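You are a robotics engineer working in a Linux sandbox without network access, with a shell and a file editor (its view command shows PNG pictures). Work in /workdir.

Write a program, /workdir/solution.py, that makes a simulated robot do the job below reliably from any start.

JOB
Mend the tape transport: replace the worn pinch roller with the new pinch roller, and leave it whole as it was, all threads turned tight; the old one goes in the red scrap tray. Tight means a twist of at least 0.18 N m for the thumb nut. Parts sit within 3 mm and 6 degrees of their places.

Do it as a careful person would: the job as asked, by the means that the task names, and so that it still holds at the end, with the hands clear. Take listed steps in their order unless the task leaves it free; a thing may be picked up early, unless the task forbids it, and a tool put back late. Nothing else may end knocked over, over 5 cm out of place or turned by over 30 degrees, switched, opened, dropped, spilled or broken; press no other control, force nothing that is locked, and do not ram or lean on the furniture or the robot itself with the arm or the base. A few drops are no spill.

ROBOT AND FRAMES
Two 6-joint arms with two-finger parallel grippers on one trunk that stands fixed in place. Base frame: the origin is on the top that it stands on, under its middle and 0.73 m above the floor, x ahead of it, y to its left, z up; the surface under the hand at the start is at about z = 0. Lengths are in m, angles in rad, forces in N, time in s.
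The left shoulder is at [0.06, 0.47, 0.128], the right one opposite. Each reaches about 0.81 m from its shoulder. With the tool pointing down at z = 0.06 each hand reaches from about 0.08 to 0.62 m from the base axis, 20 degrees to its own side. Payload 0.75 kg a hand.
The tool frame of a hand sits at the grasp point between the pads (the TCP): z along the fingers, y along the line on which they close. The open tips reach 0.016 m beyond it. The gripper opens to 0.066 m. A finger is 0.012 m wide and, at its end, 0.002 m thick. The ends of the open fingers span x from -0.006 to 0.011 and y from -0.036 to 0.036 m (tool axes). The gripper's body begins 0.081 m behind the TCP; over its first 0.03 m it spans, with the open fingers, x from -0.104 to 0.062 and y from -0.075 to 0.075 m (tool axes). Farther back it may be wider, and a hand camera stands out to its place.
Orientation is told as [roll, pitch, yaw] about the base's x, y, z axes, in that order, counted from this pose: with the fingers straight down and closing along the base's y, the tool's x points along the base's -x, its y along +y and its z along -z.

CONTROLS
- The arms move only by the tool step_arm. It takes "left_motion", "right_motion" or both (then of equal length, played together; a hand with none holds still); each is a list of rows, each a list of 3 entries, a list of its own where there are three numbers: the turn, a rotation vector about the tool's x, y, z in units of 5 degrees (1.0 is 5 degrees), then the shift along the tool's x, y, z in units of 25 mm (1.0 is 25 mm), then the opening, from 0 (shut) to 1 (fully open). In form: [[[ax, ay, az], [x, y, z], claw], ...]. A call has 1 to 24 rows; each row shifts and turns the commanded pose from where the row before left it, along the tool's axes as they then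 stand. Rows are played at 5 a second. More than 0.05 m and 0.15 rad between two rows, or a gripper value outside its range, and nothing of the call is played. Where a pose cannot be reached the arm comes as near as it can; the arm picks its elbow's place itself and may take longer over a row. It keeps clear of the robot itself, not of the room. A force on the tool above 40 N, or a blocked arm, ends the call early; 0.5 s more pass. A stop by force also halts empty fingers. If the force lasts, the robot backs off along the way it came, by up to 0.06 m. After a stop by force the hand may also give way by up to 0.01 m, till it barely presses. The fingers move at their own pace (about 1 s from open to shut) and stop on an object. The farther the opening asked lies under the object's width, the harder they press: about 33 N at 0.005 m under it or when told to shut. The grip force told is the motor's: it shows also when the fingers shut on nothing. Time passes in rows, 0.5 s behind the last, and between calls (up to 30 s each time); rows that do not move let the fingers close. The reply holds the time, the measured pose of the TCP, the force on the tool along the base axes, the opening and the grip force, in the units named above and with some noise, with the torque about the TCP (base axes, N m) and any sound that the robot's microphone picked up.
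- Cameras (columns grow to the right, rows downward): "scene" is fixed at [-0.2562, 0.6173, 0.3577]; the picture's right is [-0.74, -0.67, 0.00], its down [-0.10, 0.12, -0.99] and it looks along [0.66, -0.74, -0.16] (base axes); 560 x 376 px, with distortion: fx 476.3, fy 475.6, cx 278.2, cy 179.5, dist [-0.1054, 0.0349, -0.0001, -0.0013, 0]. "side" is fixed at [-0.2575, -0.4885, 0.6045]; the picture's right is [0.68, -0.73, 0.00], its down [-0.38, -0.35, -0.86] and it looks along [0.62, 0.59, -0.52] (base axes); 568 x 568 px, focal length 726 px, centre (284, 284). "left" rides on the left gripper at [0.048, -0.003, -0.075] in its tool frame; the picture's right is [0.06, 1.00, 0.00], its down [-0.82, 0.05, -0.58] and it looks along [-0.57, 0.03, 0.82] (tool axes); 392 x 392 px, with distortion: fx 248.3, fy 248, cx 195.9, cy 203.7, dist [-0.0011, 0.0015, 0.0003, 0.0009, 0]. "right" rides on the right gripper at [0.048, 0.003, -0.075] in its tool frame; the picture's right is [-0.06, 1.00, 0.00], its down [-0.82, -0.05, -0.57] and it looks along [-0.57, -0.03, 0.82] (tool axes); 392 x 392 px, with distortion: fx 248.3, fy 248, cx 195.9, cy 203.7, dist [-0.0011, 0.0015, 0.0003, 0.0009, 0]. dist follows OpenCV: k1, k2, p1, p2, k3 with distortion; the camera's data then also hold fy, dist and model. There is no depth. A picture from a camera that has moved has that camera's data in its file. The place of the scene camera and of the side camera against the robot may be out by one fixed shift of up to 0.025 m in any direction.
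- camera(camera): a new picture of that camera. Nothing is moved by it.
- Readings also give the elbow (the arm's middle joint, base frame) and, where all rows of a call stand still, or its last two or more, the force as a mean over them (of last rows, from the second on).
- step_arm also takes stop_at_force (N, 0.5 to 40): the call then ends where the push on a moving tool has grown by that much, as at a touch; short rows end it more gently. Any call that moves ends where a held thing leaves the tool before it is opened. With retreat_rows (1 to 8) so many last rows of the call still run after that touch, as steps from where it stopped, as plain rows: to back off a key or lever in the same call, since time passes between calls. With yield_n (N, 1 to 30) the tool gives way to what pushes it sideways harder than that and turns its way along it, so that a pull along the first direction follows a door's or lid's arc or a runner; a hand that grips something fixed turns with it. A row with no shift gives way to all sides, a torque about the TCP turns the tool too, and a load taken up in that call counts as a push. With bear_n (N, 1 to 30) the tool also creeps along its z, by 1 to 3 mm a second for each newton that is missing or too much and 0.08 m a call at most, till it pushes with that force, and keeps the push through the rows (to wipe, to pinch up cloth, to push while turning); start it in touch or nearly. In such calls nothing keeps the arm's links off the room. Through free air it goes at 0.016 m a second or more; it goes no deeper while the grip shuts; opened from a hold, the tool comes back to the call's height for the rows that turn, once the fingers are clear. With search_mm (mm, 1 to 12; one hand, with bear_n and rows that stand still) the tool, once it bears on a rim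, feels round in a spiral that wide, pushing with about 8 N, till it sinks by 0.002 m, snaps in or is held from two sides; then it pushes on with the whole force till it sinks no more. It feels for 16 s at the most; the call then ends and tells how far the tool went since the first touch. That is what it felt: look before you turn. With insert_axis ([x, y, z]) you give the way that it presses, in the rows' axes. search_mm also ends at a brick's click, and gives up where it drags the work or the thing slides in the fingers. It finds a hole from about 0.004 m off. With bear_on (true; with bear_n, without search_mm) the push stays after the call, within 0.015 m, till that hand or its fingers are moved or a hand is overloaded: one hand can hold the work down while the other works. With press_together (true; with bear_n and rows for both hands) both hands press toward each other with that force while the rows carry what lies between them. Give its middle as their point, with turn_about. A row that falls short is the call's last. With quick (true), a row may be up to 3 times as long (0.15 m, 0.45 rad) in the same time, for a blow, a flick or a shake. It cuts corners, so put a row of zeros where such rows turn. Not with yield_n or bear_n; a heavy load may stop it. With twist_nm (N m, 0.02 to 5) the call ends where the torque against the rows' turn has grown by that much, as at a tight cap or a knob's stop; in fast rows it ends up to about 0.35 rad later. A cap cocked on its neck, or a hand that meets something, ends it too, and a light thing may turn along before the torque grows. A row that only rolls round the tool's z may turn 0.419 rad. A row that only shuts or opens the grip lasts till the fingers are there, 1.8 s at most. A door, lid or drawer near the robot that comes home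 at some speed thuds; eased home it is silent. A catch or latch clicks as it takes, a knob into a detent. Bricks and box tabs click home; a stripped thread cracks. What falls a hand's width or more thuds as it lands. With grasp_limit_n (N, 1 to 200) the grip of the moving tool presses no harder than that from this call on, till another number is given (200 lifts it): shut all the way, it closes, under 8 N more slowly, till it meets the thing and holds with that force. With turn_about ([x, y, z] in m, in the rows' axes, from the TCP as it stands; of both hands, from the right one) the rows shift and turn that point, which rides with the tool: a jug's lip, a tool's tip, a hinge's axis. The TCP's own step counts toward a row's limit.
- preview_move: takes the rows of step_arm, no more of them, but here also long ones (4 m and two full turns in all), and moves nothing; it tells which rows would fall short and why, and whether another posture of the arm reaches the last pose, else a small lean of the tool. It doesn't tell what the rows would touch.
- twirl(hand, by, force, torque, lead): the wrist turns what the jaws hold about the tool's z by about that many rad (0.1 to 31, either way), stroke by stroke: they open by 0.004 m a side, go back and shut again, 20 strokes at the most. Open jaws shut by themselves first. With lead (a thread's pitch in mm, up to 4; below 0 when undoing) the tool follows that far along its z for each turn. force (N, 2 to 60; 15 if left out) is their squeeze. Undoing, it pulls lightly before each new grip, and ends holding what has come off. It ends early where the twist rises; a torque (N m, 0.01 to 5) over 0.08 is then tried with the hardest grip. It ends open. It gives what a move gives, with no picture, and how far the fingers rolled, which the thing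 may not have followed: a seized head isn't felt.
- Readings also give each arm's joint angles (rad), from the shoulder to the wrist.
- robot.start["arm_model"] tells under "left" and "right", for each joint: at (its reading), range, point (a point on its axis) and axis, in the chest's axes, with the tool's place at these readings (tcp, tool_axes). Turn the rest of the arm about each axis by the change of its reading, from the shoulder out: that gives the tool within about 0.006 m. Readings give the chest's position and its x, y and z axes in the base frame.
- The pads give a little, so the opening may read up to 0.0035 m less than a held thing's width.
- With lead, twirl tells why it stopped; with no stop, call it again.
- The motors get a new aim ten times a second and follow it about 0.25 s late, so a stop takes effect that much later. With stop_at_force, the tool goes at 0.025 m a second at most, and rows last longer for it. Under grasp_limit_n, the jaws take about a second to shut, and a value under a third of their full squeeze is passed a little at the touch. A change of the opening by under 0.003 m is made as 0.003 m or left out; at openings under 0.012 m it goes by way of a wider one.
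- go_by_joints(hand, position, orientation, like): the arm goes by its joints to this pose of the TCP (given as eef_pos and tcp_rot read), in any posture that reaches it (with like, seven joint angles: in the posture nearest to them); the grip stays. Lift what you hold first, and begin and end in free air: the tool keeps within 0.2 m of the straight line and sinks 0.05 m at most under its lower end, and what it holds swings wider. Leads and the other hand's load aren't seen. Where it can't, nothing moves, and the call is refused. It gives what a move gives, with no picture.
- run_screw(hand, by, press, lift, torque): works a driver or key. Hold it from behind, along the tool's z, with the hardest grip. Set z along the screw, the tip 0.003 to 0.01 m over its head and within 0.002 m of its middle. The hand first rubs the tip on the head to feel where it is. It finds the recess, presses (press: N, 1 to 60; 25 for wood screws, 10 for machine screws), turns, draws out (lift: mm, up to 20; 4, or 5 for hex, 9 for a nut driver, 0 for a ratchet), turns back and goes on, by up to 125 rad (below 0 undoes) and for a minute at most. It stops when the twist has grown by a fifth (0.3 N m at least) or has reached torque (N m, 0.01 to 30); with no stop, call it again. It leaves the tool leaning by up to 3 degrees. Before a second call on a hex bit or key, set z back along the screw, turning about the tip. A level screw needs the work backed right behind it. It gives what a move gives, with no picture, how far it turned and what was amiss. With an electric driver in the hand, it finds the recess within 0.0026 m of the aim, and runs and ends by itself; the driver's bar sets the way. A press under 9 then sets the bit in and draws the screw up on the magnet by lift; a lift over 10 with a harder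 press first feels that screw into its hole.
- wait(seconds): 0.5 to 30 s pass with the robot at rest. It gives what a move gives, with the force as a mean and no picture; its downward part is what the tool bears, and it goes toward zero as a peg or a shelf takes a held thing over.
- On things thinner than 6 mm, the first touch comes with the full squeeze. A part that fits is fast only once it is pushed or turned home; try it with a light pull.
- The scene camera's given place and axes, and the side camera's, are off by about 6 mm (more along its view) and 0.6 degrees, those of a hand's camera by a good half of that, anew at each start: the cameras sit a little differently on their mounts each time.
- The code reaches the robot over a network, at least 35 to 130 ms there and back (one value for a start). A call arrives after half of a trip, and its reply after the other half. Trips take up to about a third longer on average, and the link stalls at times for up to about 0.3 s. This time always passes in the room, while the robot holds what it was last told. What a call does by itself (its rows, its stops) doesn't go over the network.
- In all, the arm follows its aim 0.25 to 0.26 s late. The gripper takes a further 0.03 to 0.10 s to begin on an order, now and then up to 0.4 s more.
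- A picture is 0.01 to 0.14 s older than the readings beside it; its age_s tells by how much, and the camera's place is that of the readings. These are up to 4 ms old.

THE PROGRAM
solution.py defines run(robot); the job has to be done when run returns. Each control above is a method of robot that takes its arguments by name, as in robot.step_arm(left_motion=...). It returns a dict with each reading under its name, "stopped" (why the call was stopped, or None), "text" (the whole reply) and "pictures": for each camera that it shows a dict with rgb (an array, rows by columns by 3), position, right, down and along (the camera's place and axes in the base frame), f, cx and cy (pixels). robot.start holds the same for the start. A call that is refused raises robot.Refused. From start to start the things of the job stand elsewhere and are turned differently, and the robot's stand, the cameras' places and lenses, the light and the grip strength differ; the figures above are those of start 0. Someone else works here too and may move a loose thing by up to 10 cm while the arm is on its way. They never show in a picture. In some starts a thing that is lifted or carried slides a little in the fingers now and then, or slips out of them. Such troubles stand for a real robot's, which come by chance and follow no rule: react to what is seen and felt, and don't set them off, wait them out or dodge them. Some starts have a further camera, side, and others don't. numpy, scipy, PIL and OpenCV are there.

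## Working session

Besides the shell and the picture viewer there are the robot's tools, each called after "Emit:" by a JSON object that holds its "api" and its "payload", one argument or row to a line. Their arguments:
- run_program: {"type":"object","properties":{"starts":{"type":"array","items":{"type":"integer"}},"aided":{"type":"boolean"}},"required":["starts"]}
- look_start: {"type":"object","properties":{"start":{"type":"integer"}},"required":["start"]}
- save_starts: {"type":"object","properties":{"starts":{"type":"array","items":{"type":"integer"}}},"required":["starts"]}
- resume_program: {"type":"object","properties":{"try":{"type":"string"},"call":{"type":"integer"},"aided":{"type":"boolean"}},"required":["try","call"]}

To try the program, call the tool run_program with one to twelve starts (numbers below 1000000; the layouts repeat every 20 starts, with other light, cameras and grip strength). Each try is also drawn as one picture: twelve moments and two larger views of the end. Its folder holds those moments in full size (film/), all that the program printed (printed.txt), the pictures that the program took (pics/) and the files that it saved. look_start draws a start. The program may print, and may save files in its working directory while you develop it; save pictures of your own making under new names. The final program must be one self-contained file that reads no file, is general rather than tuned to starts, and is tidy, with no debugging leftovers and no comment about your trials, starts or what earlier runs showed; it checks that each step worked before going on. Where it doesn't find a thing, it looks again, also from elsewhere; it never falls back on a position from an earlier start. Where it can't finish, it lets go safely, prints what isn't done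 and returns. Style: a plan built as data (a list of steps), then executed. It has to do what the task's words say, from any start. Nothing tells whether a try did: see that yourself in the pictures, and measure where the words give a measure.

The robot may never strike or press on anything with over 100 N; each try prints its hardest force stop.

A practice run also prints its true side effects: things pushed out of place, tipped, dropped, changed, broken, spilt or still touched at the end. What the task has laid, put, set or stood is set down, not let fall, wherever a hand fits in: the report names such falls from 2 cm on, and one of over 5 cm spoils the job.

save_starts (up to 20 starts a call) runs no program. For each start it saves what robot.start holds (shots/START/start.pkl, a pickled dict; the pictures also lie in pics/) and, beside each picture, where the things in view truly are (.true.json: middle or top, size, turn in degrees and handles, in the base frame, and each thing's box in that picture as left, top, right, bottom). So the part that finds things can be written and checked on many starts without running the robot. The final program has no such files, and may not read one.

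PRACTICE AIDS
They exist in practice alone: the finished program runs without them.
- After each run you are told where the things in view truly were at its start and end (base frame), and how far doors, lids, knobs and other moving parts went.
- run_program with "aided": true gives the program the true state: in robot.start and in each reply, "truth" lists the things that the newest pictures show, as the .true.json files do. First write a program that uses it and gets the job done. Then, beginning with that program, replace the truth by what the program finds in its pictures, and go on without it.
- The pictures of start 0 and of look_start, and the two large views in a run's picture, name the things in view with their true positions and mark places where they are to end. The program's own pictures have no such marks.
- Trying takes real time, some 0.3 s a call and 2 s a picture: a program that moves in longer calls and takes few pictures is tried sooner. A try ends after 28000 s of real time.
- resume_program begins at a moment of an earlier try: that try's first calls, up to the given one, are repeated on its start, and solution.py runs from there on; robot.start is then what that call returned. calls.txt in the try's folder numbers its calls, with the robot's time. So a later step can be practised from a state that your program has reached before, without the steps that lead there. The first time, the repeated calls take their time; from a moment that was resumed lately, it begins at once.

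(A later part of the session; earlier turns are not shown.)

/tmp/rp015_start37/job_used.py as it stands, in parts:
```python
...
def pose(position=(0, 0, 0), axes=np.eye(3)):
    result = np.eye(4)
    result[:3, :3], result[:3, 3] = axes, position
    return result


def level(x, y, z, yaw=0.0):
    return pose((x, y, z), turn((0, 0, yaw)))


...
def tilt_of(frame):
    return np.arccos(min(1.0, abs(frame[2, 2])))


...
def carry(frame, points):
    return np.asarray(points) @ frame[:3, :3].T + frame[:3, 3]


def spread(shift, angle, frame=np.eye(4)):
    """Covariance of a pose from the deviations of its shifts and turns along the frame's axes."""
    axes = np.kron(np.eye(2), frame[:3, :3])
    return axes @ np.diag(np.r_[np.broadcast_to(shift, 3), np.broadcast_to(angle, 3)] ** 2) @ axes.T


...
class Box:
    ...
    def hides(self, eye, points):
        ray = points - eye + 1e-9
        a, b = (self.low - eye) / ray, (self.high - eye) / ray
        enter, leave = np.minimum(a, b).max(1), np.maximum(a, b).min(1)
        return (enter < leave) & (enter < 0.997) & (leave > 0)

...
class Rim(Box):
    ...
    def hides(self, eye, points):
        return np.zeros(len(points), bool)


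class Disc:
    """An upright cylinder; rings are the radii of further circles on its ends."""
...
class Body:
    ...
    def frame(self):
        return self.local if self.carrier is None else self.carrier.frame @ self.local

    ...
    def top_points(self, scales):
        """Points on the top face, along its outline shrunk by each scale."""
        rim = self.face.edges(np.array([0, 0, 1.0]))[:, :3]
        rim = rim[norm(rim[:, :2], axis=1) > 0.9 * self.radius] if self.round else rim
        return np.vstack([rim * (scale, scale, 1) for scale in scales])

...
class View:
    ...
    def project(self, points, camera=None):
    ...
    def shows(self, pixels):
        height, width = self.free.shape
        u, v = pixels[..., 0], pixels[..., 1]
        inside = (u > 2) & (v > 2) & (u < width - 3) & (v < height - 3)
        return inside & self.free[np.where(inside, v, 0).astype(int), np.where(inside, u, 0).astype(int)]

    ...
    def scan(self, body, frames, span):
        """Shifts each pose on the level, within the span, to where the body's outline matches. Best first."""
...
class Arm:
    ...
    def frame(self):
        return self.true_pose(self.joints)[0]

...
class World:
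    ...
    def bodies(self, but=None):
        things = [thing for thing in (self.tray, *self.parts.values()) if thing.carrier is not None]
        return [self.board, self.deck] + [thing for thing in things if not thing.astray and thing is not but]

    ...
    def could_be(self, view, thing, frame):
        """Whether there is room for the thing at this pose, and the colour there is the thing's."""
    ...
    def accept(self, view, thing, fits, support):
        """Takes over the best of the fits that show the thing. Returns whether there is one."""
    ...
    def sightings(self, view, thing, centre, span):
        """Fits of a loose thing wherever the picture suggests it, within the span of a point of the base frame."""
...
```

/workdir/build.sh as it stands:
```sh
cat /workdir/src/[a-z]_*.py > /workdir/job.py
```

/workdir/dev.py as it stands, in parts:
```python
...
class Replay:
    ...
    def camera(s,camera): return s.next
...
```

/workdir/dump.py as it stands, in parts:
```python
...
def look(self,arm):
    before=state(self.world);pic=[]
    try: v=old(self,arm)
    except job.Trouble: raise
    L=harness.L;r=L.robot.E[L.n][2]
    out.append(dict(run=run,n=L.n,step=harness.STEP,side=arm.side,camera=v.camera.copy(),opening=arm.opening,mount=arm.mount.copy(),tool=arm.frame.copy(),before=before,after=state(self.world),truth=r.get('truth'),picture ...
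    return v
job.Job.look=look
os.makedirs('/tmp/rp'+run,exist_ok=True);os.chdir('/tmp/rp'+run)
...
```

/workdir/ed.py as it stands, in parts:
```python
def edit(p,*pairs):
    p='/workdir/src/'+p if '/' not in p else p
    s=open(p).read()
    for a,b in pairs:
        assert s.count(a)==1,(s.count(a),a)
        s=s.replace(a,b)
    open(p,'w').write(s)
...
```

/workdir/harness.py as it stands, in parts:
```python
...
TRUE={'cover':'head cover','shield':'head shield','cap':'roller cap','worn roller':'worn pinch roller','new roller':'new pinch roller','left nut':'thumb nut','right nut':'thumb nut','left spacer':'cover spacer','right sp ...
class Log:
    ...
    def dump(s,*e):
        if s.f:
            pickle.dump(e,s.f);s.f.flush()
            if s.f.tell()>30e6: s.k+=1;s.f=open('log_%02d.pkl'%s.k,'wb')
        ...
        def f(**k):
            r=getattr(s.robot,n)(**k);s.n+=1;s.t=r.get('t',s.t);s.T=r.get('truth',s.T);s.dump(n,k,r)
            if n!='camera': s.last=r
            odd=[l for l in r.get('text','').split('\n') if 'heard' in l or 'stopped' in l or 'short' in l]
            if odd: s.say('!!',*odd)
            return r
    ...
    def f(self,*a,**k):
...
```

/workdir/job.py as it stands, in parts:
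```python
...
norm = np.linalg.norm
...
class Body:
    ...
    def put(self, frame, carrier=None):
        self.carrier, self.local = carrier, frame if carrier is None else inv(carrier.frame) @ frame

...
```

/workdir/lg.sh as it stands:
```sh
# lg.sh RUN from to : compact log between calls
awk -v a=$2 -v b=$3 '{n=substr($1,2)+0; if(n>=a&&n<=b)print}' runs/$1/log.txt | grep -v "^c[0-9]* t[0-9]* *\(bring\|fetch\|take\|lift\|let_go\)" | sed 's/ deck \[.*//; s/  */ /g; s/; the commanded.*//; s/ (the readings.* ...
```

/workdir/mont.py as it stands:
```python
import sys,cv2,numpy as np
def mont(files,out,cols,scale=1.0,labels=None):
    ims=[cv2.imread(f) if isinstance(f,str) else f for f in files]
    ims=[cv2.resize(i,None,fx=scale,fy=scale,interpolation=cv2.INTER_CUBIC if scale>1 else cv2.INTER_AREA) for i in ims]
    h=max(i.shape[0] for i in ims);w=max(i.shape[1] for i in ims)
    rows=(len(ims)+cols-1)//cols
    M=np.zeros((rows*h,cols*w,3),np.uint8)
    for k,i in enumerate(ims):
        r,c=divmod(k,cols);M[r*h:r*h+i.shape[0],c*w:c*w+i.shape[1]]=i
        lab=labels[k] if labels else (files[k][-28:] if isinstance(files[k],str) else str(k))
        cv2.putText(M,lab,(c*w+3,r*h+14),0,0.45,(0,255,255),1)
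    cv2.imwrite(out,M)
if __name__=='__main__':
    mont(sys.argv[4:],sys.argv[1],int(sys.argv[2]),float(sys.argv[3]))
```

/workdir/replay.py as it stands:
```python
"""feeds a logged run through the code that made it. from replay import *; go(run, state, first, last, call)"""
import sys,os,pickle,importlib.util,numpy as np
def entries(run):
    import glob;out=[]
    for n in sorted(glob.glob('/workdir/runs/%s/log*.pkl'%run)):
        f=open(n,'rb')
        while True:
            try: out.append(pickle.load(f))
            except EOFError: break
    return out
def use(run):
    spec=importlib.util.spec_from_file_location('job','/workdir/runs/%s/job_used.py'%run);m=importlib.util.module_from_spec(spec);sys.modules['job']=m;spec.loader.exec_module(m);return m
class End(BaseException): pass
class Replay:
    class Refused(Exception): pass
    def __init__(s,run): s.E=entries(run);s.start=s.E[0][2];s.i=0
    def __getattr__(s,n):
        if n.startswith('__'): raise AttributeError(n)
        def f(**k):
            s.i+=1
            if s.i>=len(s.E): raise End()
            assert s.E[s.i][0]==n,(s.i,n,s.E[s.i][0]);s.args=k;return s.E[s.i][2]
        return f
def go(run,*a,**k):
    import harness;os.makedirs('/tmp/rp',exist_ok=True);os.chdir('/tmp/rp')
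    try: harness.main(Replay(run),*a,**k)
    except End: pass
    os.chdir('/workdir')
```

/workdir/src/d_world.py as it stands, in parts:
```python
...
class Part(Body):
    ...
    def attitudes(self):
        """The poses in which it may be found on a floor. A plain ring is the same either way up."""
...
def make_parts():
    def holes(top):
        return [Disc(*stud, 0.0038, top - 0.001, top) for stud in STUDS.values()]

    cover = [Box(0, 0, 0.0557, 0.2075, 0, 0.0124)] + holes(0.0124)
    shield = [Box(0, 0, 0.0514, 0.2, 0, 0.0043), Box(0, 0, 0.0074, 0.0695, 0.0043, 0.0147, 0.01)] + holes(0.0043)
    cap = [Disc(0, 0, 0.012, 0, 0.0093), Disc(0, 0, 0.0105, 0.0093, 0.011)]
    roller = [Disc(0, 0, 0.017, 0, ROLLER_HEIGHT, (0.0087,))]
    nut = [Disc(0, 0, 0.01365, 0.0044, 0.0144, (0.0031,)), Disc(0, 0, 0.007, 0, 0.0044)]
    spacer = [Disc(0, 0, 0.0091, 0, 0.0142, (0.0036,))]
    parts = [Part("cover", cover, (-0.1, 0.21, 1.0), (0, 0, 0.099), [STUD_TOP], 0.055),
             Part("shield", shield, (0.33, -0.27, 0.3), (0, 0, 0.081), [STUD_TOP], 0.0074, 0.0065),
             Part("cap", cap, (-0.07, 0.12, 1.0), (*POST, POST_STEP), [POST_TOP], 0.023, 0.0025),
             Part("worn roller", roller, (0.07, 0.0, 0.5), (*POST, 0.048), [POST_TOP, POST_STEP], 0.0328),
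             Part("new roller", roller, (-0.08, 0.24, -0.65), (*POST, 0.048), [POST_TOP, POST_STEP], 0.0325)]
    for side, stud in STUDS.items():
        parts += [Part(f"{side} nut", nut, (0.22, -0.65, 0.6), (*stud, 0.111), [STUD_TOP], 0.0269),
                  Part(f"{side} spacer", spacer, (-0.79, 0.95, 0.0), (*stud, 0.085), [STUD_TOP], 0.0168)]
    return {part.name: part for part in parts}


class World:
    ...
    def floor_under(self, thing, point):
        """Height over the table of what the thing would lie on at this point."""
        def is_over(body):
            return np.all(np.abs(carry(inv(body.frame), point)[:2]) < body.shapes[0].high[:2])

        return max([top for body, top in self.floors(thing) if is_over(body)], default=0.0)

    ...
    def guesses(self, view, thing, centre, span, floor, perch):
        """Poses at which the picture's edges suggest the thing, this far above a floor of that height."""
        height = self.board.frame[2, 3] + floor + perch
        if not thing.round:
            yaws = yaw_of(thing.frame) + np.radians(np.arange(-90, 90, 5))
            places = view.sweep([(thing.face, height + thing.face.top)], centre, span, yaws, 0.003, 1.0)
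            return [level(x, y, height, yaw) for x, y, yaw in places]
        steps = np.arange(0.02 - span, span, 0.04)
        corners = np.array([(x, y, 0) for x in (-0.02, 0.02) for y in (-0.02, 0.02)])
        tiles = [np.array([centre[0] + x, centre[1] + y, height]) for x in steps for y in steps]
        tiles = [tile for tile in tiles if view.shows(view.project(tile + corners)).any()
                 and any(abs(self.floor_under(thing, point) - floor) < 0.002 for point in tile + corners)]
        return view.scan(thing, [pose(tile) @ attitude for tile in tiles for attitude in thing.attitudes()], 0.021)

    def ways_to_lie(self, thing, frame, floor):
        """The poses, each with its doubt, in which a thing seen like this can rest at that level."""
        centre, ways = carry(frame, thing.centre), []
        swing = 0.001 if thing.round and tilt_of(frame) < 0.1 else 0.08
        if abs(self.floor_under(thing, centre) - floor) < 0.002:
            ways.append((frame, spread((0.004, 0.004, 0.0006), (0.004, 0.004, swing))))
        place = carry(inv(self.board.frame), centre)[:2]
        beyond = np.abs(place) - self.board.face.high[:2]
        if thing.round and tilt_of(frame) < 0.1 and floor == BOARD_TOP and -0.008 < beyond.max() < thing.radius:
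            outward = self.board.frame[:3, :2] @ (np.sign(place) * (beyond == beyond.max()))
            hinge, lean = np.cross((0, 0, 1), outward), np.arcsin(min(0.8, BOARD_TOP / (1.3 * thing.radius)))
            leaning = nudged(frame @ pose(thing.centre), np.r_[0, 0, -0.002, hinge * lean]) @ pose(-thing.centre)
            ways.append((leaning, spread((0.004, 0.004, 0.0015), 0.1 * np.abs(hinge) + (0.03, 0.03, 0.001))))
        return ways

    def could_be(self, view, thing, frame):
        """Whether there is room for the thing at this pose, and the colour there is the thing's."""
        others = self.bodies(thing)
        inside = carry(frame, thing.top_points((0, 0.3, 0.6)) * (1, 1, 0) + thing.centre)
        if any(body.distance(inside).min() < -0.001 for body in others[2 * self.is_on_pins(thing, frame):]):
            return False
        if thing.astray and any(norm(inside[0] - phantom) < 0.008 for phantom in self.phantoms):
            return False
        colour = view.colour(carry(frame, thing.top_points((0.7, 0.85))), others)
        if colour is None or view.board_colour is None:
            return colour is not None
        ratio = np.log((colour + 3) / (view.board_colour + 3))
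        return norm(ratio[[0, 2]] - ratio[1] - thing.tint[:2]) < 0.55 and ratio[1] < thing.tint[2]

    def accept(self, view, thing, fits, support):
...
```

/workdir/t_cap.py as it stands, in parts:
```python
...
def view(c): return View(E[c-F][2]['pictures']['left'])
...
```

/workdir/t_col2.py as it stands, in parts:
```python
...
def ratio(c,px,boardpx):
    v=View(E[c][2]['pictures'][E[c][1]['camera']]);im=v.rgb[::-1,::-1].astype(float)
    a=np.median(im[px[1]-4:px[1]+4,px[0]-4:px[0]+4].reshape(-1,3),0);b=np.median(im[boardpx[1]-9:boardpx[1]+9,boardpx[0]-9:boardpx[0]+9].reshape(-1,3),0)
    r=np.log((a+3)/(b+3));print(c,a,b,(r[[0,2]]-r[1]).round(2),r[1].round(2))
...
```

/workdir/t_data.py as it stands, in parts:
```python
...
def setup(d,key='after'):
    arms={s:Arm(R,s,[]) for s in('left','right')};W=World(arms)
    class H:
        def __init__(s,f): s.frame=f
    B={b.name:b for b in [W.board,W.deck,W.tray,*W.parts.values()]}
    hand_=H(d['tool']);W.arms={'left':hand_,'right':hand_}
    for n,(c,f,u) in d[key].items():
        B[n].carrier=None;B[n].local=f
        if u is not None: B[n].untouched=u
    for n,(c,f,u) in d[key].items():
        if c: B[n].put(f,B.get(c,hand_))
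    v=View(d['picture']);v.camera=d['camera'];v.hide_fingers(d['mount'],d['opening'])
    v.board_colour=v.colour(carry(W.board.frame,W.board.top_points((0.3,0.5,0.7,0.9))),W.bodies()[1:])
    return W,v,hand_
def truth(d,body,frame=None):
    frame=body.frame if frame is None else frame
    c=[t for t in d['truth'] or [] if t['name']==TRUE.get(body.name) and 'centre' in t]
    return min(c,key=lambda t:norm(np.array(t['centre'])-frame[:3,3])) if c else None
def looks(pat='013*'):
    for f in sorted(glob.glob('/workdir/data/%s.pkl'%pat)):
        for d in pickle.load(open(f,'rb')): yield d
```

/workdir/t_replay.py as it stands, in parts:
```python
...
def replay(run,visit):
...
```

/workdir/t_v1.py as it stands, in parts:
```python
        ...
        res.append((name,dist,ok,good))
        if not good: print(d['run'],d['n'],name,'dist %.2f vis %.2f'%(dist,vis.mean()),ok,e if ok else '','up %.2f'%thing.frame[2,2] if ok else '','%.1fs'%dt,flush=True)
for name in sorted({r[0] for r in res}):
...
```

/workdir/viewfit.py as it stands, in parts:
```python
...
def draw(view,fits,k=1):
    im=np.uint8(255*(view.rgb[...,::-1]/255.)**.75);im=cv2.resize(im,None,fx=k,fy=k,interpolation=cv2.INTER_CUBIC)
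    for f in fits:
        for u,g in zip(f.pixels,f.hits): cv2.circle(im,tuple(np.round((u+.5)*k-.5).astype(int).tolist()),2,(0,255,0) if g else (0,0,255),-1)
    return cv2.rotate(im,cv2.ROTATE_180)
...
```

```bash
cd /workdir; export OMP_NUM_THREADS=1; python3 - <<'E'
import re
s=open('t_data.py').read()
s=s.replace("for n,(c,f,u) in d[key].items():\n        B[n].carrier=None;B[n].local=f","for n,(c,f,u,*a) in d[key].items():\n        B[n].carrier=None;B[n].local=f;B[n].astray=bool(a and a[0])").replace("for n,(c,f,u) in d[key].items():\n        if c:","for n,(c,f,u,*a) in d[key].items():\n        if c:")
s=s.replace("    return W,v,hand_","    if v.board_colour is None: v.board_colour=d.get('board_colour')\n    return W,v,hand_")
open('t_data.py','w').write(s)
for f in('t_v1.py','t_v2.py'):
    s=open(f).read().replace("c,f,u=d","c,f,u,*_=d").replace("(c,f,u) in","(c,f,u,*_) in");open(f,'w').write(s)
E
python3 - <<'E'
from t_data import *
import json
d=next(x for x in looks('015_start38*') if x['n']==272)
for t in d['truth']:
    if 'cap' in t['name'] or 'transport' in t['name']: print(json.dumps(t)[:600])
E
ps aux | grep dump.py | head -3
```

```text
{"name": "roller cap", "centre": [0.244, 0.034, 0.021], "size": [0.024, 0.024, 0.011], "yaw": -89.0, "tilt": 83, "foot_top_z": [0.004, 0.037]}
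{"name": "tape transport", "centre": [0.335, 0.04, 0.066], "size": [0.24, 0.15, 0.113], "yaw": -90.0, "tilt": 0, "foot_top_z": [0.009, 0.122]}
{"name": "tape transport work board", "centre": [0.335, 0.04, 0.005], "size": [0.66, 0.32, 0.009], "yaw": -90.0, "tilt": 0, "foot_top_z": [0.0, 0.009]}
{"name": "tape transport leaflet", "centre": [0.605, 0.04, 0.133], "size": [0.42, 0.193, 0.265], "yaw": -90.0, "tilt": 0, "foot_top_z": [0.0, 0.265]}
agent     3714  0.0  0.0   4320  2660 ?        S    05:31   0:00 grep dump.py
```

```bash
cd /workdir; export OMP_NUM_THREADS=1; cat > t_lost.py <<'E'
"finder on recorded looks of fallen parts: python3 t_lost.py pattern name from to [stride] [draw]"
from t_data import *
from viewfit import draw
from mont import mont
pat,name,a,b=sys.argv[1],sys.argv[2],int(sys.argv[3]),int(sys.argv[4]);stride=int(sys.argv[5]) if len(sys.argv)>5 else 1
k=0;ims=[];labs=[];score=[0,0,0]
for d in looks(pat):
    if not a<=d['n']<=b or d['after'][name][0]!='board': continue
    W,v,h=setup(d);thing=W.parts[name];T=[t for t in d['truth'] if t['name']=='tape transport']
    if T: off=W.deck.frame[:3,3]-(*T[0]['centre'][:2],0)
    c=[t for t in d['truth'] if t['name']==TRUE[name] and 'centre' in t]
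    known=[p for p in W.parts.values() if p is not thing and TRUE[p.name]==TRUE[name]]
    c=[t for t in c if all(norm(carry(p.frame,p.centre)-off-t['centre'])>.012 for p in known)]
    if not c: continue
    t=c[0];tc=np.array(t['centre'])+off
    pts=tc+np.array([(x,y,z) for x in(-1,1) for y in(-1,1) for z in(-1,1)])*.006;vis=v.shows(v.project(pts))
    for o in W.bodies(thing): vis&=~o.hides(v.camera[:3,3],pts,o.frame)
    if vis.mean()<.7: continue
    k+=1
    if (k-1)%stride: continue
    thing.astray=True;thing.untouched=False;centre=tc+np.r_[np.random.default_rng(d['n']).uniform(-.07,.07,2),0];thing.put(level(*centre),W.board)
    t0=time.time();fits=W.sightings(v,thing,centre,.16);ok=W.accept(v,thing,fits,.7);dt=time.time()-t0
    e=(carry(thing.frame,thing.centre)-tc)*1e3;tilt=np.degrees(np.arccos(np.clip(thing.frame[2,2],-1,1)))
    dt_=min(abs(tilt-t['tilt']),abs(180-tilt-t['tilt']) if len(thing.shapes)==1 else 999)
    good=ok and norm(e)<7 and dt_<20;score[0 if good else 1 if ok else 2]+=1
    near=[f for f in fits if norm(carry(f.frames[1],thing.centre)-tc)<.007]
    print(d['n'],'dist %.2f'%norm(v.camera[:3,3]-tc),'GOOD' if good else 'WRONG' if ok else 'none',e if ok else '','tilt %d/%d'%(tilt,t['tilt']),'%.0fs'%dt,'best',[(round(float(f.support),2),int(f.hits.sum()),round(f.merit)) for f in sorted(fits,key=lambda f:-f.merit)[:2]],'near',[(round(float(f.support),2),int(f.hits.sum()),round(f.merit),int(np.degrees(np.arccos(f.frames[1][2,2]))),int(W.could_be(v,thing,f.frames[1]))) for f in sorted(near,key=lambda f:-f.merit)[:2]],flush=True)
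    if len(sys.argv)>6:
        im=draw(v,sorted(near,key=lambda f:-f.merit)[:1],4);u=(391-v.project(tc))*4;u=np.clip(u,160,1568-160).astype(int);ims.append(im[u[1]-160:u[1]+160,u[0]-160:u[0]+160]);labs.append(str(d['n']))
print('good/wrong/none',score)
if ims: mont(ims,'v/a.png',5,1,labs)
E
python3 t_lost.py '015_start38*' cap 262 330 2 draw
```

```text
263 dist 0.19 WRONG [101.7  39.9  52.3] tilt 90/83 11s best [(0.72, 55, 32), (0.74, 39, 25)] near [(0.59, 42, 12, 81, 1), (0.58, 31, 8, 90, 1)]
268 dist 0.19 none  tilt 0/83 15s best [(0.89, 24, 21), (0.81, 22, 17)] near [(0.62, 41, 16, 89, 1), (0.57, 24, 5, 90, 1)]
278 dist 0.18 GOOD [-1.8  0.3 -0. ] tilt 89/83 13s best [(0.9, 47, 42), (1.0, 41, 41)] near [(0.9, 47, 42, 89, 1), (1.0, 41, 41, 90, 1)]
284 dist 0.17 WRONG [ 8.8 -1.6  2.7] tilt 84/83 14s best [(0.87, 46, 38), (0.83, 44, 34)] near []
291 dist 0.15 none  tilt 0/83 13s best [(0.58, 38, 11), (0.56, 31, 6)] near []
296 dist 0.20 WRONG [21.1 86.8 36.2] tilt 90/83 21s best [(0.82, 58, 45), (0.81, 58, 44)] near []
305 dist 0.19 WRONG [ 98.5 105.   46.4] tilt 179/83 30s best [(0.93, 28, 26), (0.64, 45, 20)] near [(0.51, 37, 1, 89, 1), (0.51, 36, 1, 90, 1)]
good/wrong/none [1, 4, 2]
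```

View /workdir/v/a.png

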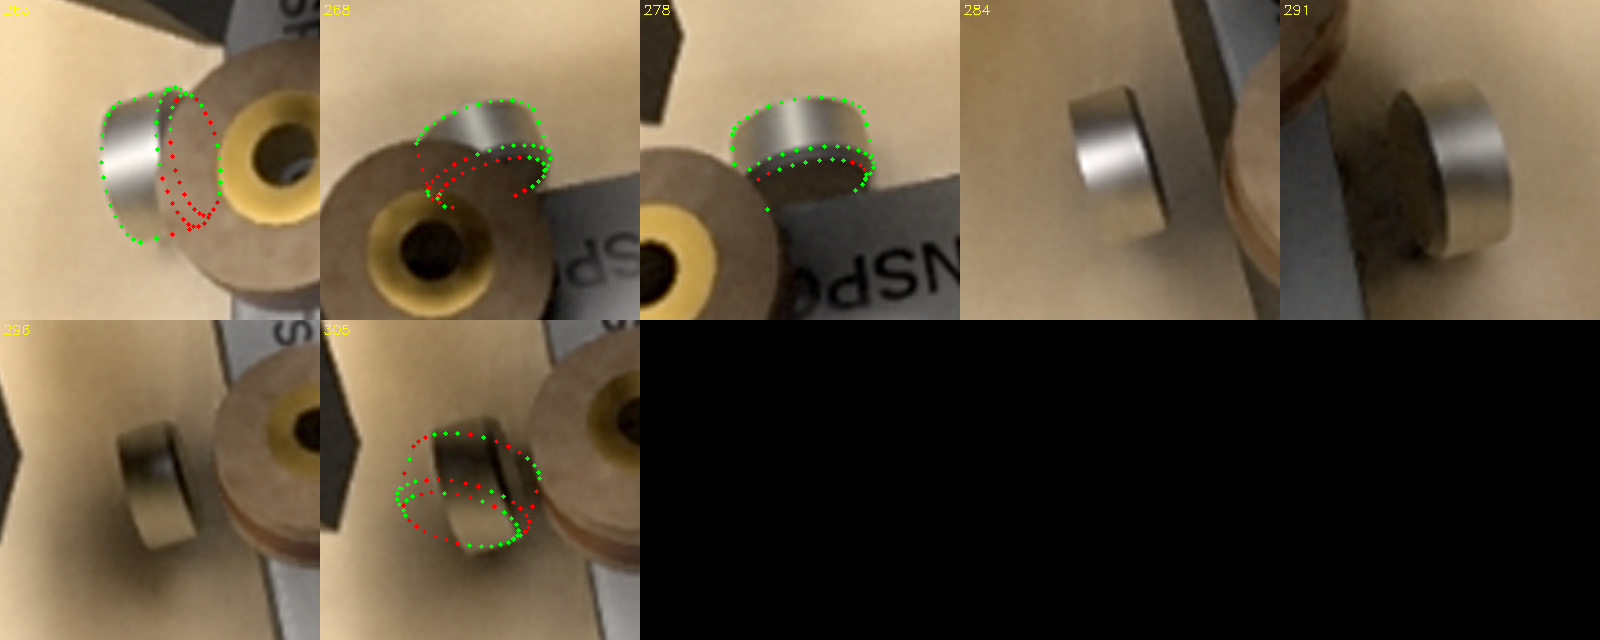

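```bash
cd /workdir; export OMP_NUM_THREADS=1; python3 - <<'E'
from t_data import *
from mont import mont
from replay import entries
ims=[];labs=[]
def crop(v,p,lab,h=42):
    u=np.clip(v.project(p),h,391-h).astype(int);im=v.rgb[u[1]-h:u[1]+h,u[0]-h:u[0]+h][::-1,::-1,::-1]
    ims.append(cv2.resize(np.uint8(255*(im/255.)**.7),(320,320),interpolation=cv2.INTER_CUBIC));labs.append(lab)
n=0
for d in looks('015_start22*'):
    c,f,*_=d['after']['cap'];W,v,h=setup(d);p=f[:3,3]+(0,0,.005);e=v.camera[:3,3]-p
    if 300<d['n']<470 and norm(e)<.16 and v.shows(v.project(p)) and (d['n']%3==0 or c!='left') and len(ims)<9: crop(v,p,'22/%d %s'%(d['n'],c))
E=entries('015_start21')
im=E[401][2]['pictures']['left']['rgb'][::-1,::-1,::-1][192:276,150:234];ims.append(cv2.resize(np.uint8(255*(im/255.)**.7),(320,320),interpolation=cv2.INTER_CUBIC));labs.append('21/401')
mont(ims,'v/a.png',5,1,labs)
E
cat /tmp/dump?.txt
```

```text
015_start38 83
015_start22 250
015_start37 204
015_start28 206
015_start33 181
015_start36 168
```

View /workdir/v/a.png

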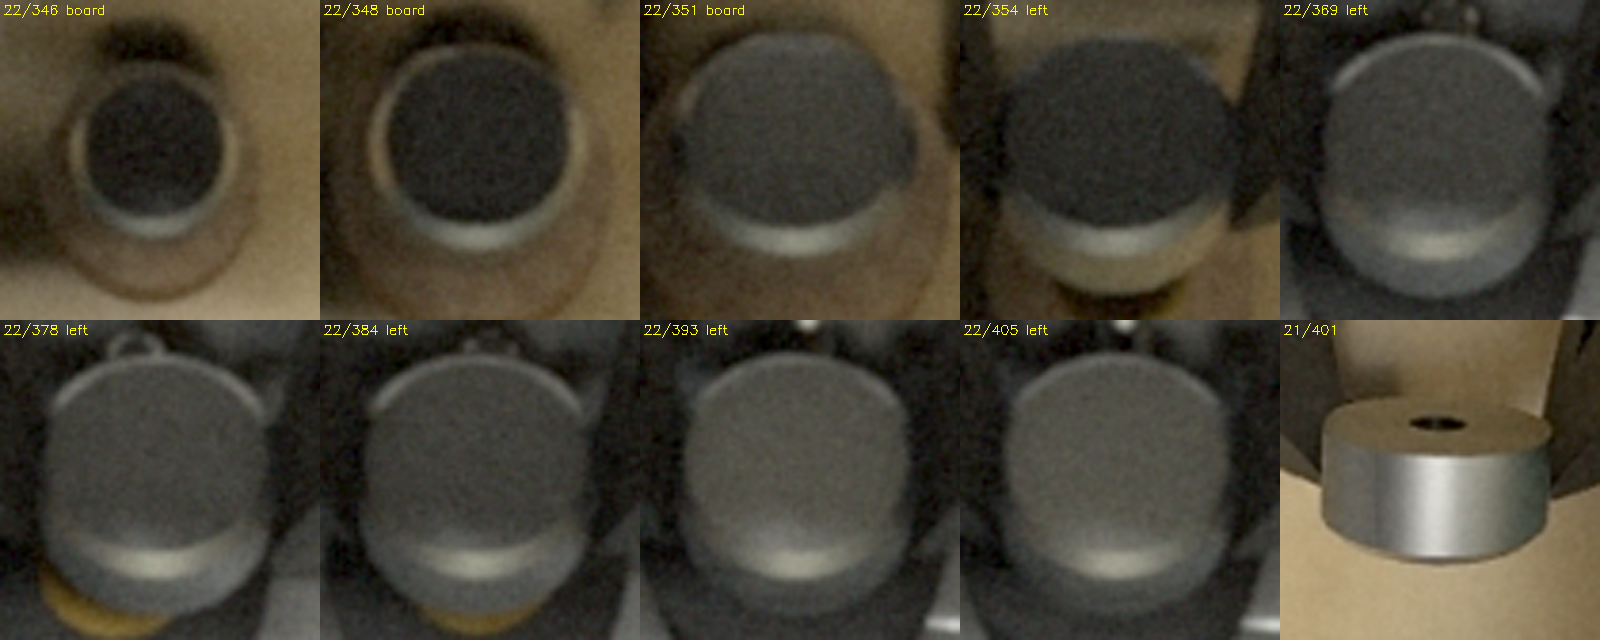

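```bash
cd /workdir; export OMP_NUM_THREADS=1; cp -r src src015; cat ed.py; python3 t_lost.py '015_start22*' 'right nut' 780 900 3 draw; cat /tmp/dumpa.txt
```

```text
def edit(p,*pairs):
    p='/workdir/src/'+p if '/' not in p else p
    s=open(p).read()
    for a,b in pairs:
        assert s.count(a)==1,(s.count(a),a)
        s=s.replace(a,b)
    open(p,'w').write(s)
def cut(p,a,b,new):
    p='/workdir/src/'+p;s=open(p).read();i=s.index(a);j=s.index(b,i+1) if b else len(s)
    open(p,'w').write(s[:i]+new+s[j:])
780 dist 0.10 GOOD [ 1.7 -0.7  2.5] tilt 0/0 4s best [(0.96, 66, 63), (0.6, 54, 2)] near [(0.96, 66, 63, 0, 1), (0.6, 54, 2, 179, 1)]
795 dist 0.15 WRONG [ 1.8 -0.6  0.4] tilt 0/180 6s best [(0.75, 52, 34), (0.75, 52, 34)] near [(0.75, 52, 34, 0, 1), (0.75, 52, 34, 0, 1)]
804 dist 0.11 GOOD [ 0.8 -0.8 -1.9] tilt 179/180 7s best [(0.74, 64, 42), (0.74, 64, 42)] near [(0.74, 64, 42, 179, 1), (0.74, 64, 42, 179, 1)]
819 dist 0.15 GOOD [ 0.9 -0.4 -1.7] tilt 175/180 9s best [(0.83, 69, 55), (0.78, 70, 50)] near [(0.83, 69, 55, 175, 1), (0.78, 70, 50, 179, 1)]
841 dist 0.15 GOOD [ 2.3 -1.5 -0. ] tilt 90/90 6s best [(0.95, 77, 73), (0.95, 77, 73)] near [(0.95, 77, 73, 90, 1), (0.95, 77, 73, 90, 1)]
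847 dist 0.15 GOOD [ 2.3 -1.5 -0.1] tilt 90/90 8s best [(0.95, 77, 73), (0.95, 77, 73)] near [(0.95, 77, 73, 90, 1), (0.95, 77, 73, 90, 1)]
859 dist 0.11 none  tilt 0/90 9s best [(0.0, 0, 0), (0.47, 30, -5)] near []
good/wrong/none [5, 1, 1]
```

View /workdir/v/a.png

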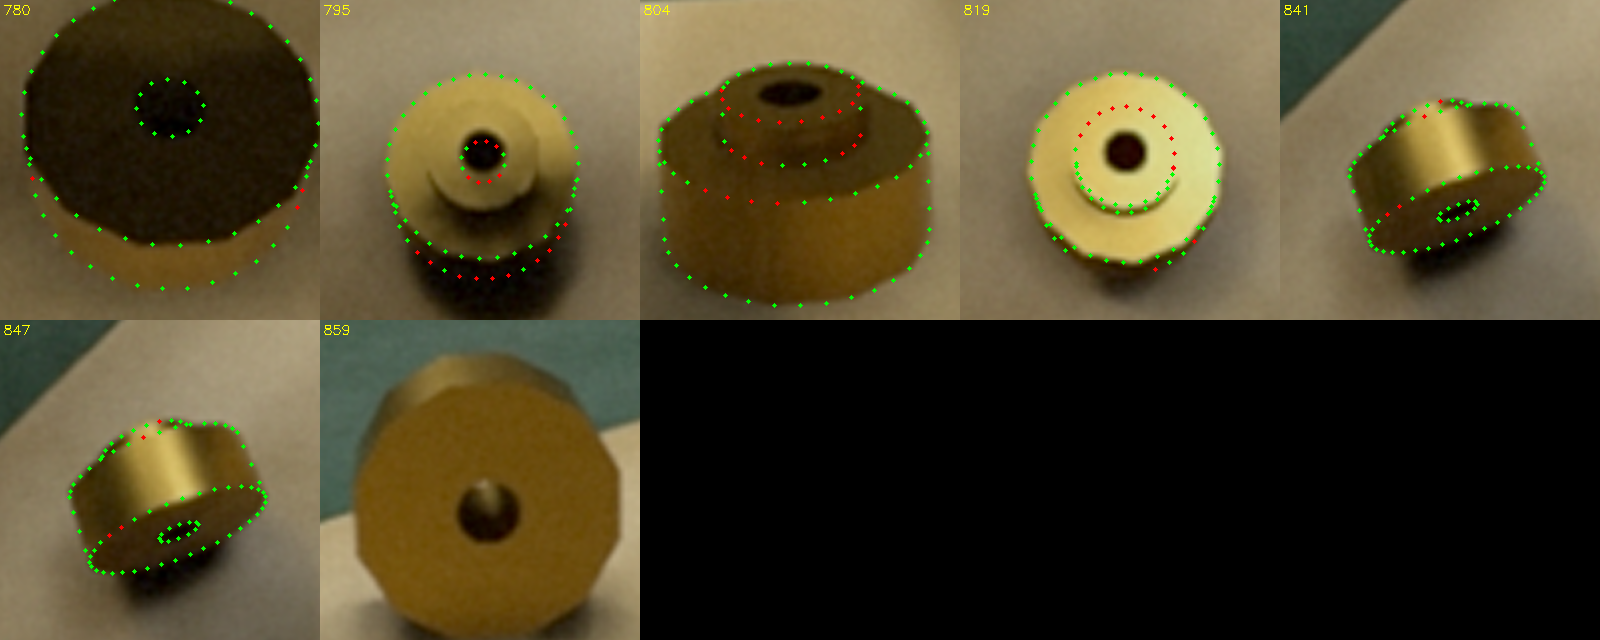

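```bash
cd /workdir; export OMP_NUM_THREADS=1; pkill -f "for s in"; pkill -f dump.py; sleep 1; pkill -f dump.py; sleep 1;  pkill -f dump.py; sleep 1; pkill -f dump.py;sleep 1; pkill -f dump.py; sleep 1; pkill -f dump.py; sleep 1; ps aux | grep -c "dump.py"; python3 - <<'E'
s=open('/workdir/dump.py').read()
s=s.replace("    return v\n","    if L.n>int(os.environ.get('UPTO',9999)): raise replay.End()\n    return v\n");open('/workdir/dump.py','w').write(s)
E
(UPTO=266 python3 dump.py 015_start23 r015 | tail -1; UPTO=235 python3 dump.py 015_start31 r015 | tail -1; python3 dump.py 015_start26 r015 | tail -1) > /tmp/dumpa.txt 2>&1 &
(UPTO=460 python3 dump.py 015_start21 r015 | tail -1; python3 dump.py 015_start20 r015 | tail -1; python3 dump.py 015_start29 r015 | tail -1) > /tmp/dumpb.txt 2>&1; wait; cat /tmp/dump?.txt; ls data | wc -l
```

```text
1
015_start23 75
015_start31 56
015_start26 240
015_start21 117
015_start20 212
015_start29 168
40
```

```bash
cd /workdir; export OMP_NUM_THREADS=1; python3 t_lost.py '015_start23*' 'left spacer' 192 270 2 draw
```

```text
194 dist 0.27 WRONG [-1.5  0.1 -1.3] tilt 15/90 4s best [(0.82, 41, 29), (0.67, 40, 18)] near [(0.82, 41, 29, 15, 1), (0.67, 40, 18, 80, 1)]
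198 dist 0.15 none  tilt 0/90 3s best [(0.88, 53, 44), (0.62, 37, 13)] near [(0.88, 53, 44, 90, 0), (0.62, 37, 13, 89, 1)]
204 dist 0.39 GOOD [-1.6 -0.8  2. ] tilt 77/90 5s best [(0.95, 57, 47), (0.8, 48, 36)] near [(0.95, 57, 47, 77, 1), (0.8, 48, 36, 89, 1)]
208 dist 0.31 GOOD [2.4 1.5 0.1] tilt 89/90 3s best [(0.87, 52, 44), (0.77, 46, 32)] near [(0.87, 52, 44, 89, 1), (0.77, 46, 32, 87, 1)]
231 dist 0.38 none  tilt 0/90 4s best [(0.63, 38, 4), (0.0, 0, 0)] near [(0.63, 38, 4, 98, 1), (0.55, 33, 0, 89, 0)]
245 dist 0.60 none  tilt 0/90 3s best [(0.0, 0, 0)] near []
256 dist 0.27 GOOD [ 0.3  0.7 -0. ] tilt 89/90 3s best [(0.83, 50, 40), (0.85, 51, 37)] near [(0.83, 50, 40, 89, 1), (0.85, 51, 37, 89, 1)]
260 dist 0.33 GOOD [2.2 1.7 0.2] tilt 89/90 5s best [(0.92, 55, 50), (0.83, 50, 40)] near [(0.92, 55, 50, 89, 1), (0.83, 50, 40, 89, 1)]
265 dist 0.32 none  tilt 0/90 5s best [(0.9, 54, 41), (0.75, 45, 29)] near [(0.9, 54, 41, 82, 0), (0.75, 45, 29, 90, 0)]
good/wrong/none [4, 1, 4]
```

View /workdir/v/a.png

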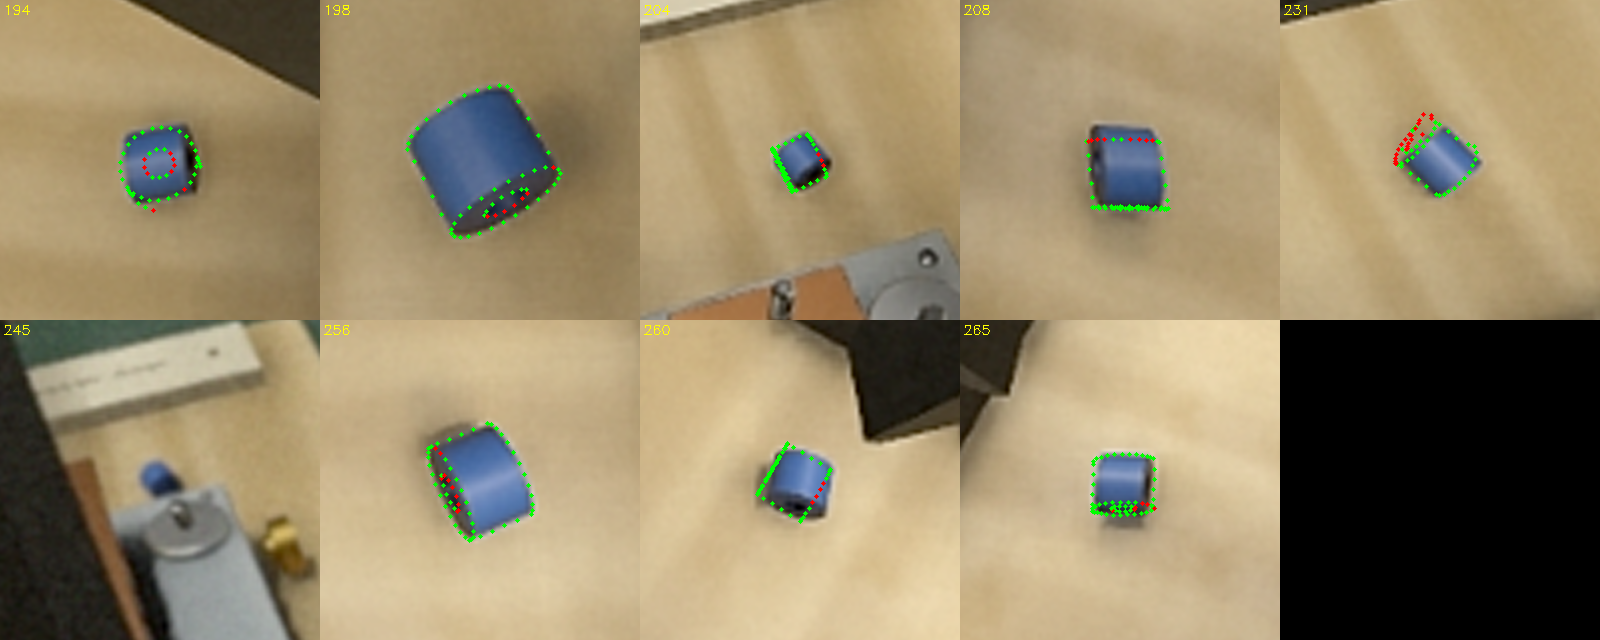

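```bash
cd /workdir; export OMP_NUM_THREADS=1; python3 - <<'E'
from ed import *
edit('d_world.py',
("cap = [Disc(0, 0, 0.012, 0, 0.0093), Disc","cap = [Disc(0, 0, 0.012, 0, 0.0093, (0.0027,)), Disc"),
("Disc(0, 0, 0.007, 0, 0.0044)]","Disc(0, 0, 0.007, 0, 0.0044, (0.0031,))]"),
("""        return view.scan(thing, [pose(tile) @ attitude for tile in tiles for attitude in thing.attitudes()], 0.021)""",
"""        attitudes = thing.attitudes()[:1 if perch else None]
        return view.scan(thing, [pose(tile) @ attitude for tile in tiles for attitude in attitudes], 0.021)"""),
("""        swing = 0.001 if thing.round and tilt_of(frame) < 0.1 else 0.08
        if abs(self.floor_under(thing, centre) - floor) < 0.002:
            ways.append((frame, spread((0.004, 0.004, 0.0006), (0.004, 0.004, swing))))
""","""        turns = (0.06, 0.06, 0.1) if tilt_of(frame) > 1 else (0.004, 0.004, 0.001 if thing.round else 0.08)
        if abs(self.floor_under(thing, centre) - floor) < 0.002:
            ways.append((frame, spread((0.004, 0.004, 0.0006), turns)))
"""),
("""        colour = view.colour(carry(frame, thing.top_points((0.7, 0.85))), others)
""","""        points = thing.top_points((0.7, 0.85))
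        colour = view.colour(carry(frame, points if frame[2, 2] > 0.7 else points * (1, 1, 0) + thing.centre), others)
"""),
("""        return norm(ratio[[0, 2]] - ratio[1] - thing.tint[:2]) < 0.55 and ratio[1] < thing.tint[2]
""","""        miss = min(norm(ratio[[0, 2]] - ratio[1] - depth * np.array(thing.tint[:2])) for depth in (1, 1.5, 2))
        return miss < 0.55 and ratio[1] < thing.tint[2]
"""))
E
sh build.sh; cat > t_col3.py <<'E'
from t_data import *
S={}
for d in looks('015*'):
    if d['n']%2: continue
    W,v,h=setup(d)
    for p in [*W.parts.values(),W.tray]:
        if p.carrier is not W.board or p.astray: continue
        t=truth(d,p)
        if not t or norm(carry(p.frame,p.centre)-t['centre'])>.016 or norm(v.camera[:3,3]-p.frame[:3,3])>.22: continue
        pts=carry(p.frame,p.top_points((1,)));vis=v.shows(v.project(pts))
        for b in W.bodies(p): vis&=~b.hides(v.camera[:3,3],pts,b.frame)
        if vis.mean()<.6: continue
        ok=W.could_be(v,p,p.frame);k=(p.name.split()[-1] if 'roller' not in p.name else p.name,int(round(p.frame[2,2])))
        S.setdefault(k,[]).append(ok)
        if not ok:
            pp=p.top_points((.7,.85));c=v.colour(carry(p.frame,pp if p.frame[2,2]>.7 else pp*(1,1,0)+p.centre),W.bodies(p))
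            r=np.log((c+3)/(v.board_colour+3)) if c is not None and v.board_colour is not None else np.zeros(3)
            print(d['run'],d['n'],k,c,v.board_colour,'%.2f %.2f | %.2f'%(r[0]-r[1],r[2]-r[1],r[1]),p.tint)
for k,l in sorted(S.items()): print(k,len(l),round(np.mean(l),3))
E
python3 t_col3.py | tail -70
```

```text
015_start20 286 ('new roller', 1) [78.7 63.3 27.7] [206.5 182.  119.5] 0.08 -0.36 | -1.03 (-0.08, 0.24, -0.65)
015_start21 450 ('spacer', 1) [50.5 58.6 79.5] [105.   88.6  59.1] -0.30 0.68 | -0.40 (-0.79, 0.95, 0.0)
015_start22 276 ('nut', 1) [217.3 226.9 184.1] [152.9 132.   88.3] -0.19 0.18 | 0.53 (0.22, -0.65, 0.6)
015_start26 476 ('tray', 1) [89.4 22.9 15.3] [197.1 162.5 106.3] 1.08 0.07 | -1.86 (0.88, 0.17, -0.2)
015_start29 414 ('tray', 1) [90.6 31.6 23.6] [197.3 171.2 116.8] 0.86 0.11 | -1.62 (0.88, 0.17, -0.2)
015_start31 228 ('nut', 1) [136.6 134.9 109.2] [173.2 145.8  97.8] -0.16 0.18 | -0.08 (0.22, -0.65, 0.6)
015_start33 418 ('tray', 1) [89.6 19.3 13.3] [170.1 126.6  75.8] 1.13 0.19 | -1.76 (0.88, 0.17, -0.2)
015_start36 402 ('tray', 1) [93.4 36.7 30.1] [181.2 145.7  91. ] 0.67 0.28 | -1.32 (0.88, 0.17, -0.2)
015_start37 278 ('nut', 1) [210.6 173.6 125.8] [175.3 144.4  91.1] 0.00 0.13 | 0.18 (0.22, -0.65, 0.6)
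015_start37 282 ('spacer', 1) [61.6 54.9 44.1] [148.9 122.6  77.2] -0.08 0.24 | -0.77 (-0.79, 0.95, 0.0)
015_start37 284 ('spacer', 1) [66.1 53.7 46.6] [152.6 125.3  79.3] 0.01 0.31 | -0.82 (-0.79, 0.95, 0.0)
015_start37 370 ('shield', 1) [33.  15.4  4.6] [119.7  99.1  66.7] 0.49 -0.51 | -1.71 (0.33, -0.27, 0.3)
015_start37 568 ('spacer', 1) [34.4 33.2 33.4] [100.4  82.3  52. ] -0.16 0.44 | -0.86 (-0.79, 0.95, 0.0)
('cap', -1) 1 1.0
('cap', 0) 3 1.0
('cap', 1) 40 1.0
('cover', 1) 21 1.0
('new roller', 1) 28 0.964
('nut', -1) 3 1.0
('nut', 0) 6 1.0
('nut', 1) 59 0.949
('shield', 1) 6 0.833
('spacer', 1) 37 0.892
('tray', 1) 9 0.556
('worn roller', 1) 77 1.0
```

```bash
cd /workdir; export OMP_NUM_THREADS=1; python3 - <<'E'
from t_data import *
from mont import mont
want={('015_start20',286):'new roller',('015_start22',276):'left nut',('015_start37',370):'new roller',('015_start37',282):'left spacer',('015_start21',450):'left spacer'}
ims=[];labs=[]
for d in looks('015*'):
    if (d['run'],d['n']) in want:
        ims.append(np.uint8(255*(d['picture']['rgb'][::-1,::-1,::-1]/255.)**.75));labs.append('%s/%d'%(d['run'][9:],d['n']))
mont(ims,'v/a.png',4,1,labs)
E
sh lg.sh 015_start37 362 384 | grep accept;  sh lg.sh 015_start22 520 565 | grep "accept\|TROUBLE"
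```

```text
c364 accept new roller False [(0.38, 27)] [203.2 43.9 9.5] up 1.00 board (213 46 foot 21 yaw -13 tilt 16)
c364 accept new roller [(0.56, 41)] [207.8 48.3 9.8] up 1.00 board (213 46 foot 21 yaw -13 tilt 16)
c368 accept new roller False [(0.56, 41)] [207.8 48.2 9.8] up 1.00 board (213 46 foot 21 yaw -13 tilt 16)
c368 accept new roller [(0.57, 41)] [207.8 48.7 10. ] up 1.00 board (213 46 foot 21 yaw -13 tilt 16)
c370 accept new roller False [(0.34, 22)] [207.7 48.7 10. ] up 1.00 board (213 46 foot 21 yaw -13 tilt 16)
c370 accept new roller False [(0.38, 25)] [207.7 48.7 10. ] up 1.00 board (213 46 foot 21 yaw -13 tilt 16)
c375 accept new roller False [(0.42, 25)] [207.7 48.7 10.1] up 1.00 board (213 46 foot 21 yaw -13 tilt 16)
c375 accept new roller [(0.42, 25)] [207. 49.3 10.1] up 1.00 board (213 46 foot 21 yaw -13 tilt 16)
c377 accept new roller False [(0.31, 20)] [207. 49.3 10.1] up 1.00 board (213 46 foot 21 yaw -13 tilt 16)
c377 accept new roller False [(0.37, 23)] [207. 49.3 10.1] up 1.00 board (213 46 foot 21 yaw -13 tilt 16)
c382 accept new roller False [(0.4, 25)] [207. 49.3 10.1] up 1.00 board (213 46 foot 21 yaw -13 tilt 16)
c382 accept new roller False [(0.44, 27)] [207. 49.3 10.1] up 1.00 board (213 46 foot 21 yaw -13 tilt 16)
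c382 accept new roller [(0.93, 84), (0.93, 84), (0.93, 83)] [206.6 48.4 26.2] up 0.97 board (213 46 foot 21 yaw -13 tilt 16)
c384 accept new roller [(0.87, 79), (0.87, 79), (0.87, 79)] [206.8 48.8 26.9] up 0.97 board (213 46 foot 21 yaw -13 tilt 16)
c521 accept worn roller [(0.98, 92)] [ 434.9 -221.8 13. ] up 1.00 board (431 -225 foot 13 yaw -89 tilt 0)
c524 accept shield [(0.94, 103)] [350.1 231.7 8.5] up 1.00 board (349 229 foot 9 yaw 180 tilt 0)
c526 accept shield False [(0.21, 15)] [350.1 231.7 8.5] up 1.00 board (330 253 foot 9 yaw -179 tilt 0)
c526 accept shield False [(0.29, 20)] [350.1 231.7 8.5] up 1.00 board (330 253 foot 9 yaw -179 tilt 0)
c526 TROUBLE the shield is not where it was
c531 accept shield False [(0.22, 24)] [350.1 231.7 8.5] up 1.00 board (330 253 foot 9 yaw -179 tilt 0)
c531 accept shield False [(0.23, 25)] [350.1 231.7 8.5] up 1.00 board (330 253 foot 9 yaw -179 tilt 0)
c531 accept shield [(0.89, 86), (0.66, 47), (0.51, 61)] [331. 255.3 8.3] up 1.00 board (330 253 foot 9 yaw -179 tilt 0)
c533 accept shield [(0.93, 100), (0.77, 68), (0.69, 66)] [330.4 255.3 8.8] up 1.00 board (330 253 foot 9 yaw -179 tilt 0)
c535 accept shield [(0.92, 101)] [331.5 255.5 8.4] up 1.00 board (330 253 foot 9 yaw -179 tilt 0)
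c537 accept shield [(0.93, 62)] [331.9 255.6 8.2] up 1.00 board (330 253 foot 9 yaw -179 tilt 0)
c548 TROUBLE the shield slipped out of the fingers
c553 accept shield [(0.94, 103), (0.8, 66), (0.59, 85)] [331.2 255. 8.3] up 1.00 board (330 253 foot 9 yaw -179 tilt 0)
c555 accept shield [(0.73, 63), (0.69, 70), (0.69, 70)] [294.3 254.1 8.6] up 1.00 board (330 253 foot 9 yaw -179 tilt 0)
c557 accept shield False [(0.66, 72)] [294.4 254.1 8.6] up 1.00 board (330 253 foot 9 yaw -179 tilt 0)
c557 accept shield [(0.67, 74)] [296.1 254.2 8.7] up 1.00 board (330 253 foot 9 yaw -179 tilt 0)
c559 accept shield False [(0.66, 72)] [296.1 254.2 8.7] up 1.00 board (330 253 foot 9 yaw -179 tilt 0)
c559 accept shield [(0.66, 72)] [295.9 254.3 8.6] up 1.00 board (330 253 foot 9 yaw -179 tilt 0)
c561 accept shield False [(0.46, 31)] [295.9 254.3 8.6] up 1.00 board (330 253 foot 9 yaw -179 tilt 0)
c561 accept shield False [(0.51, 35)] [295.9 254.3 8.6] up 1.00 board (330 253 foot 9 yaw -179 tilt 0)
c561 TROUBLE the shield is not where it was
```

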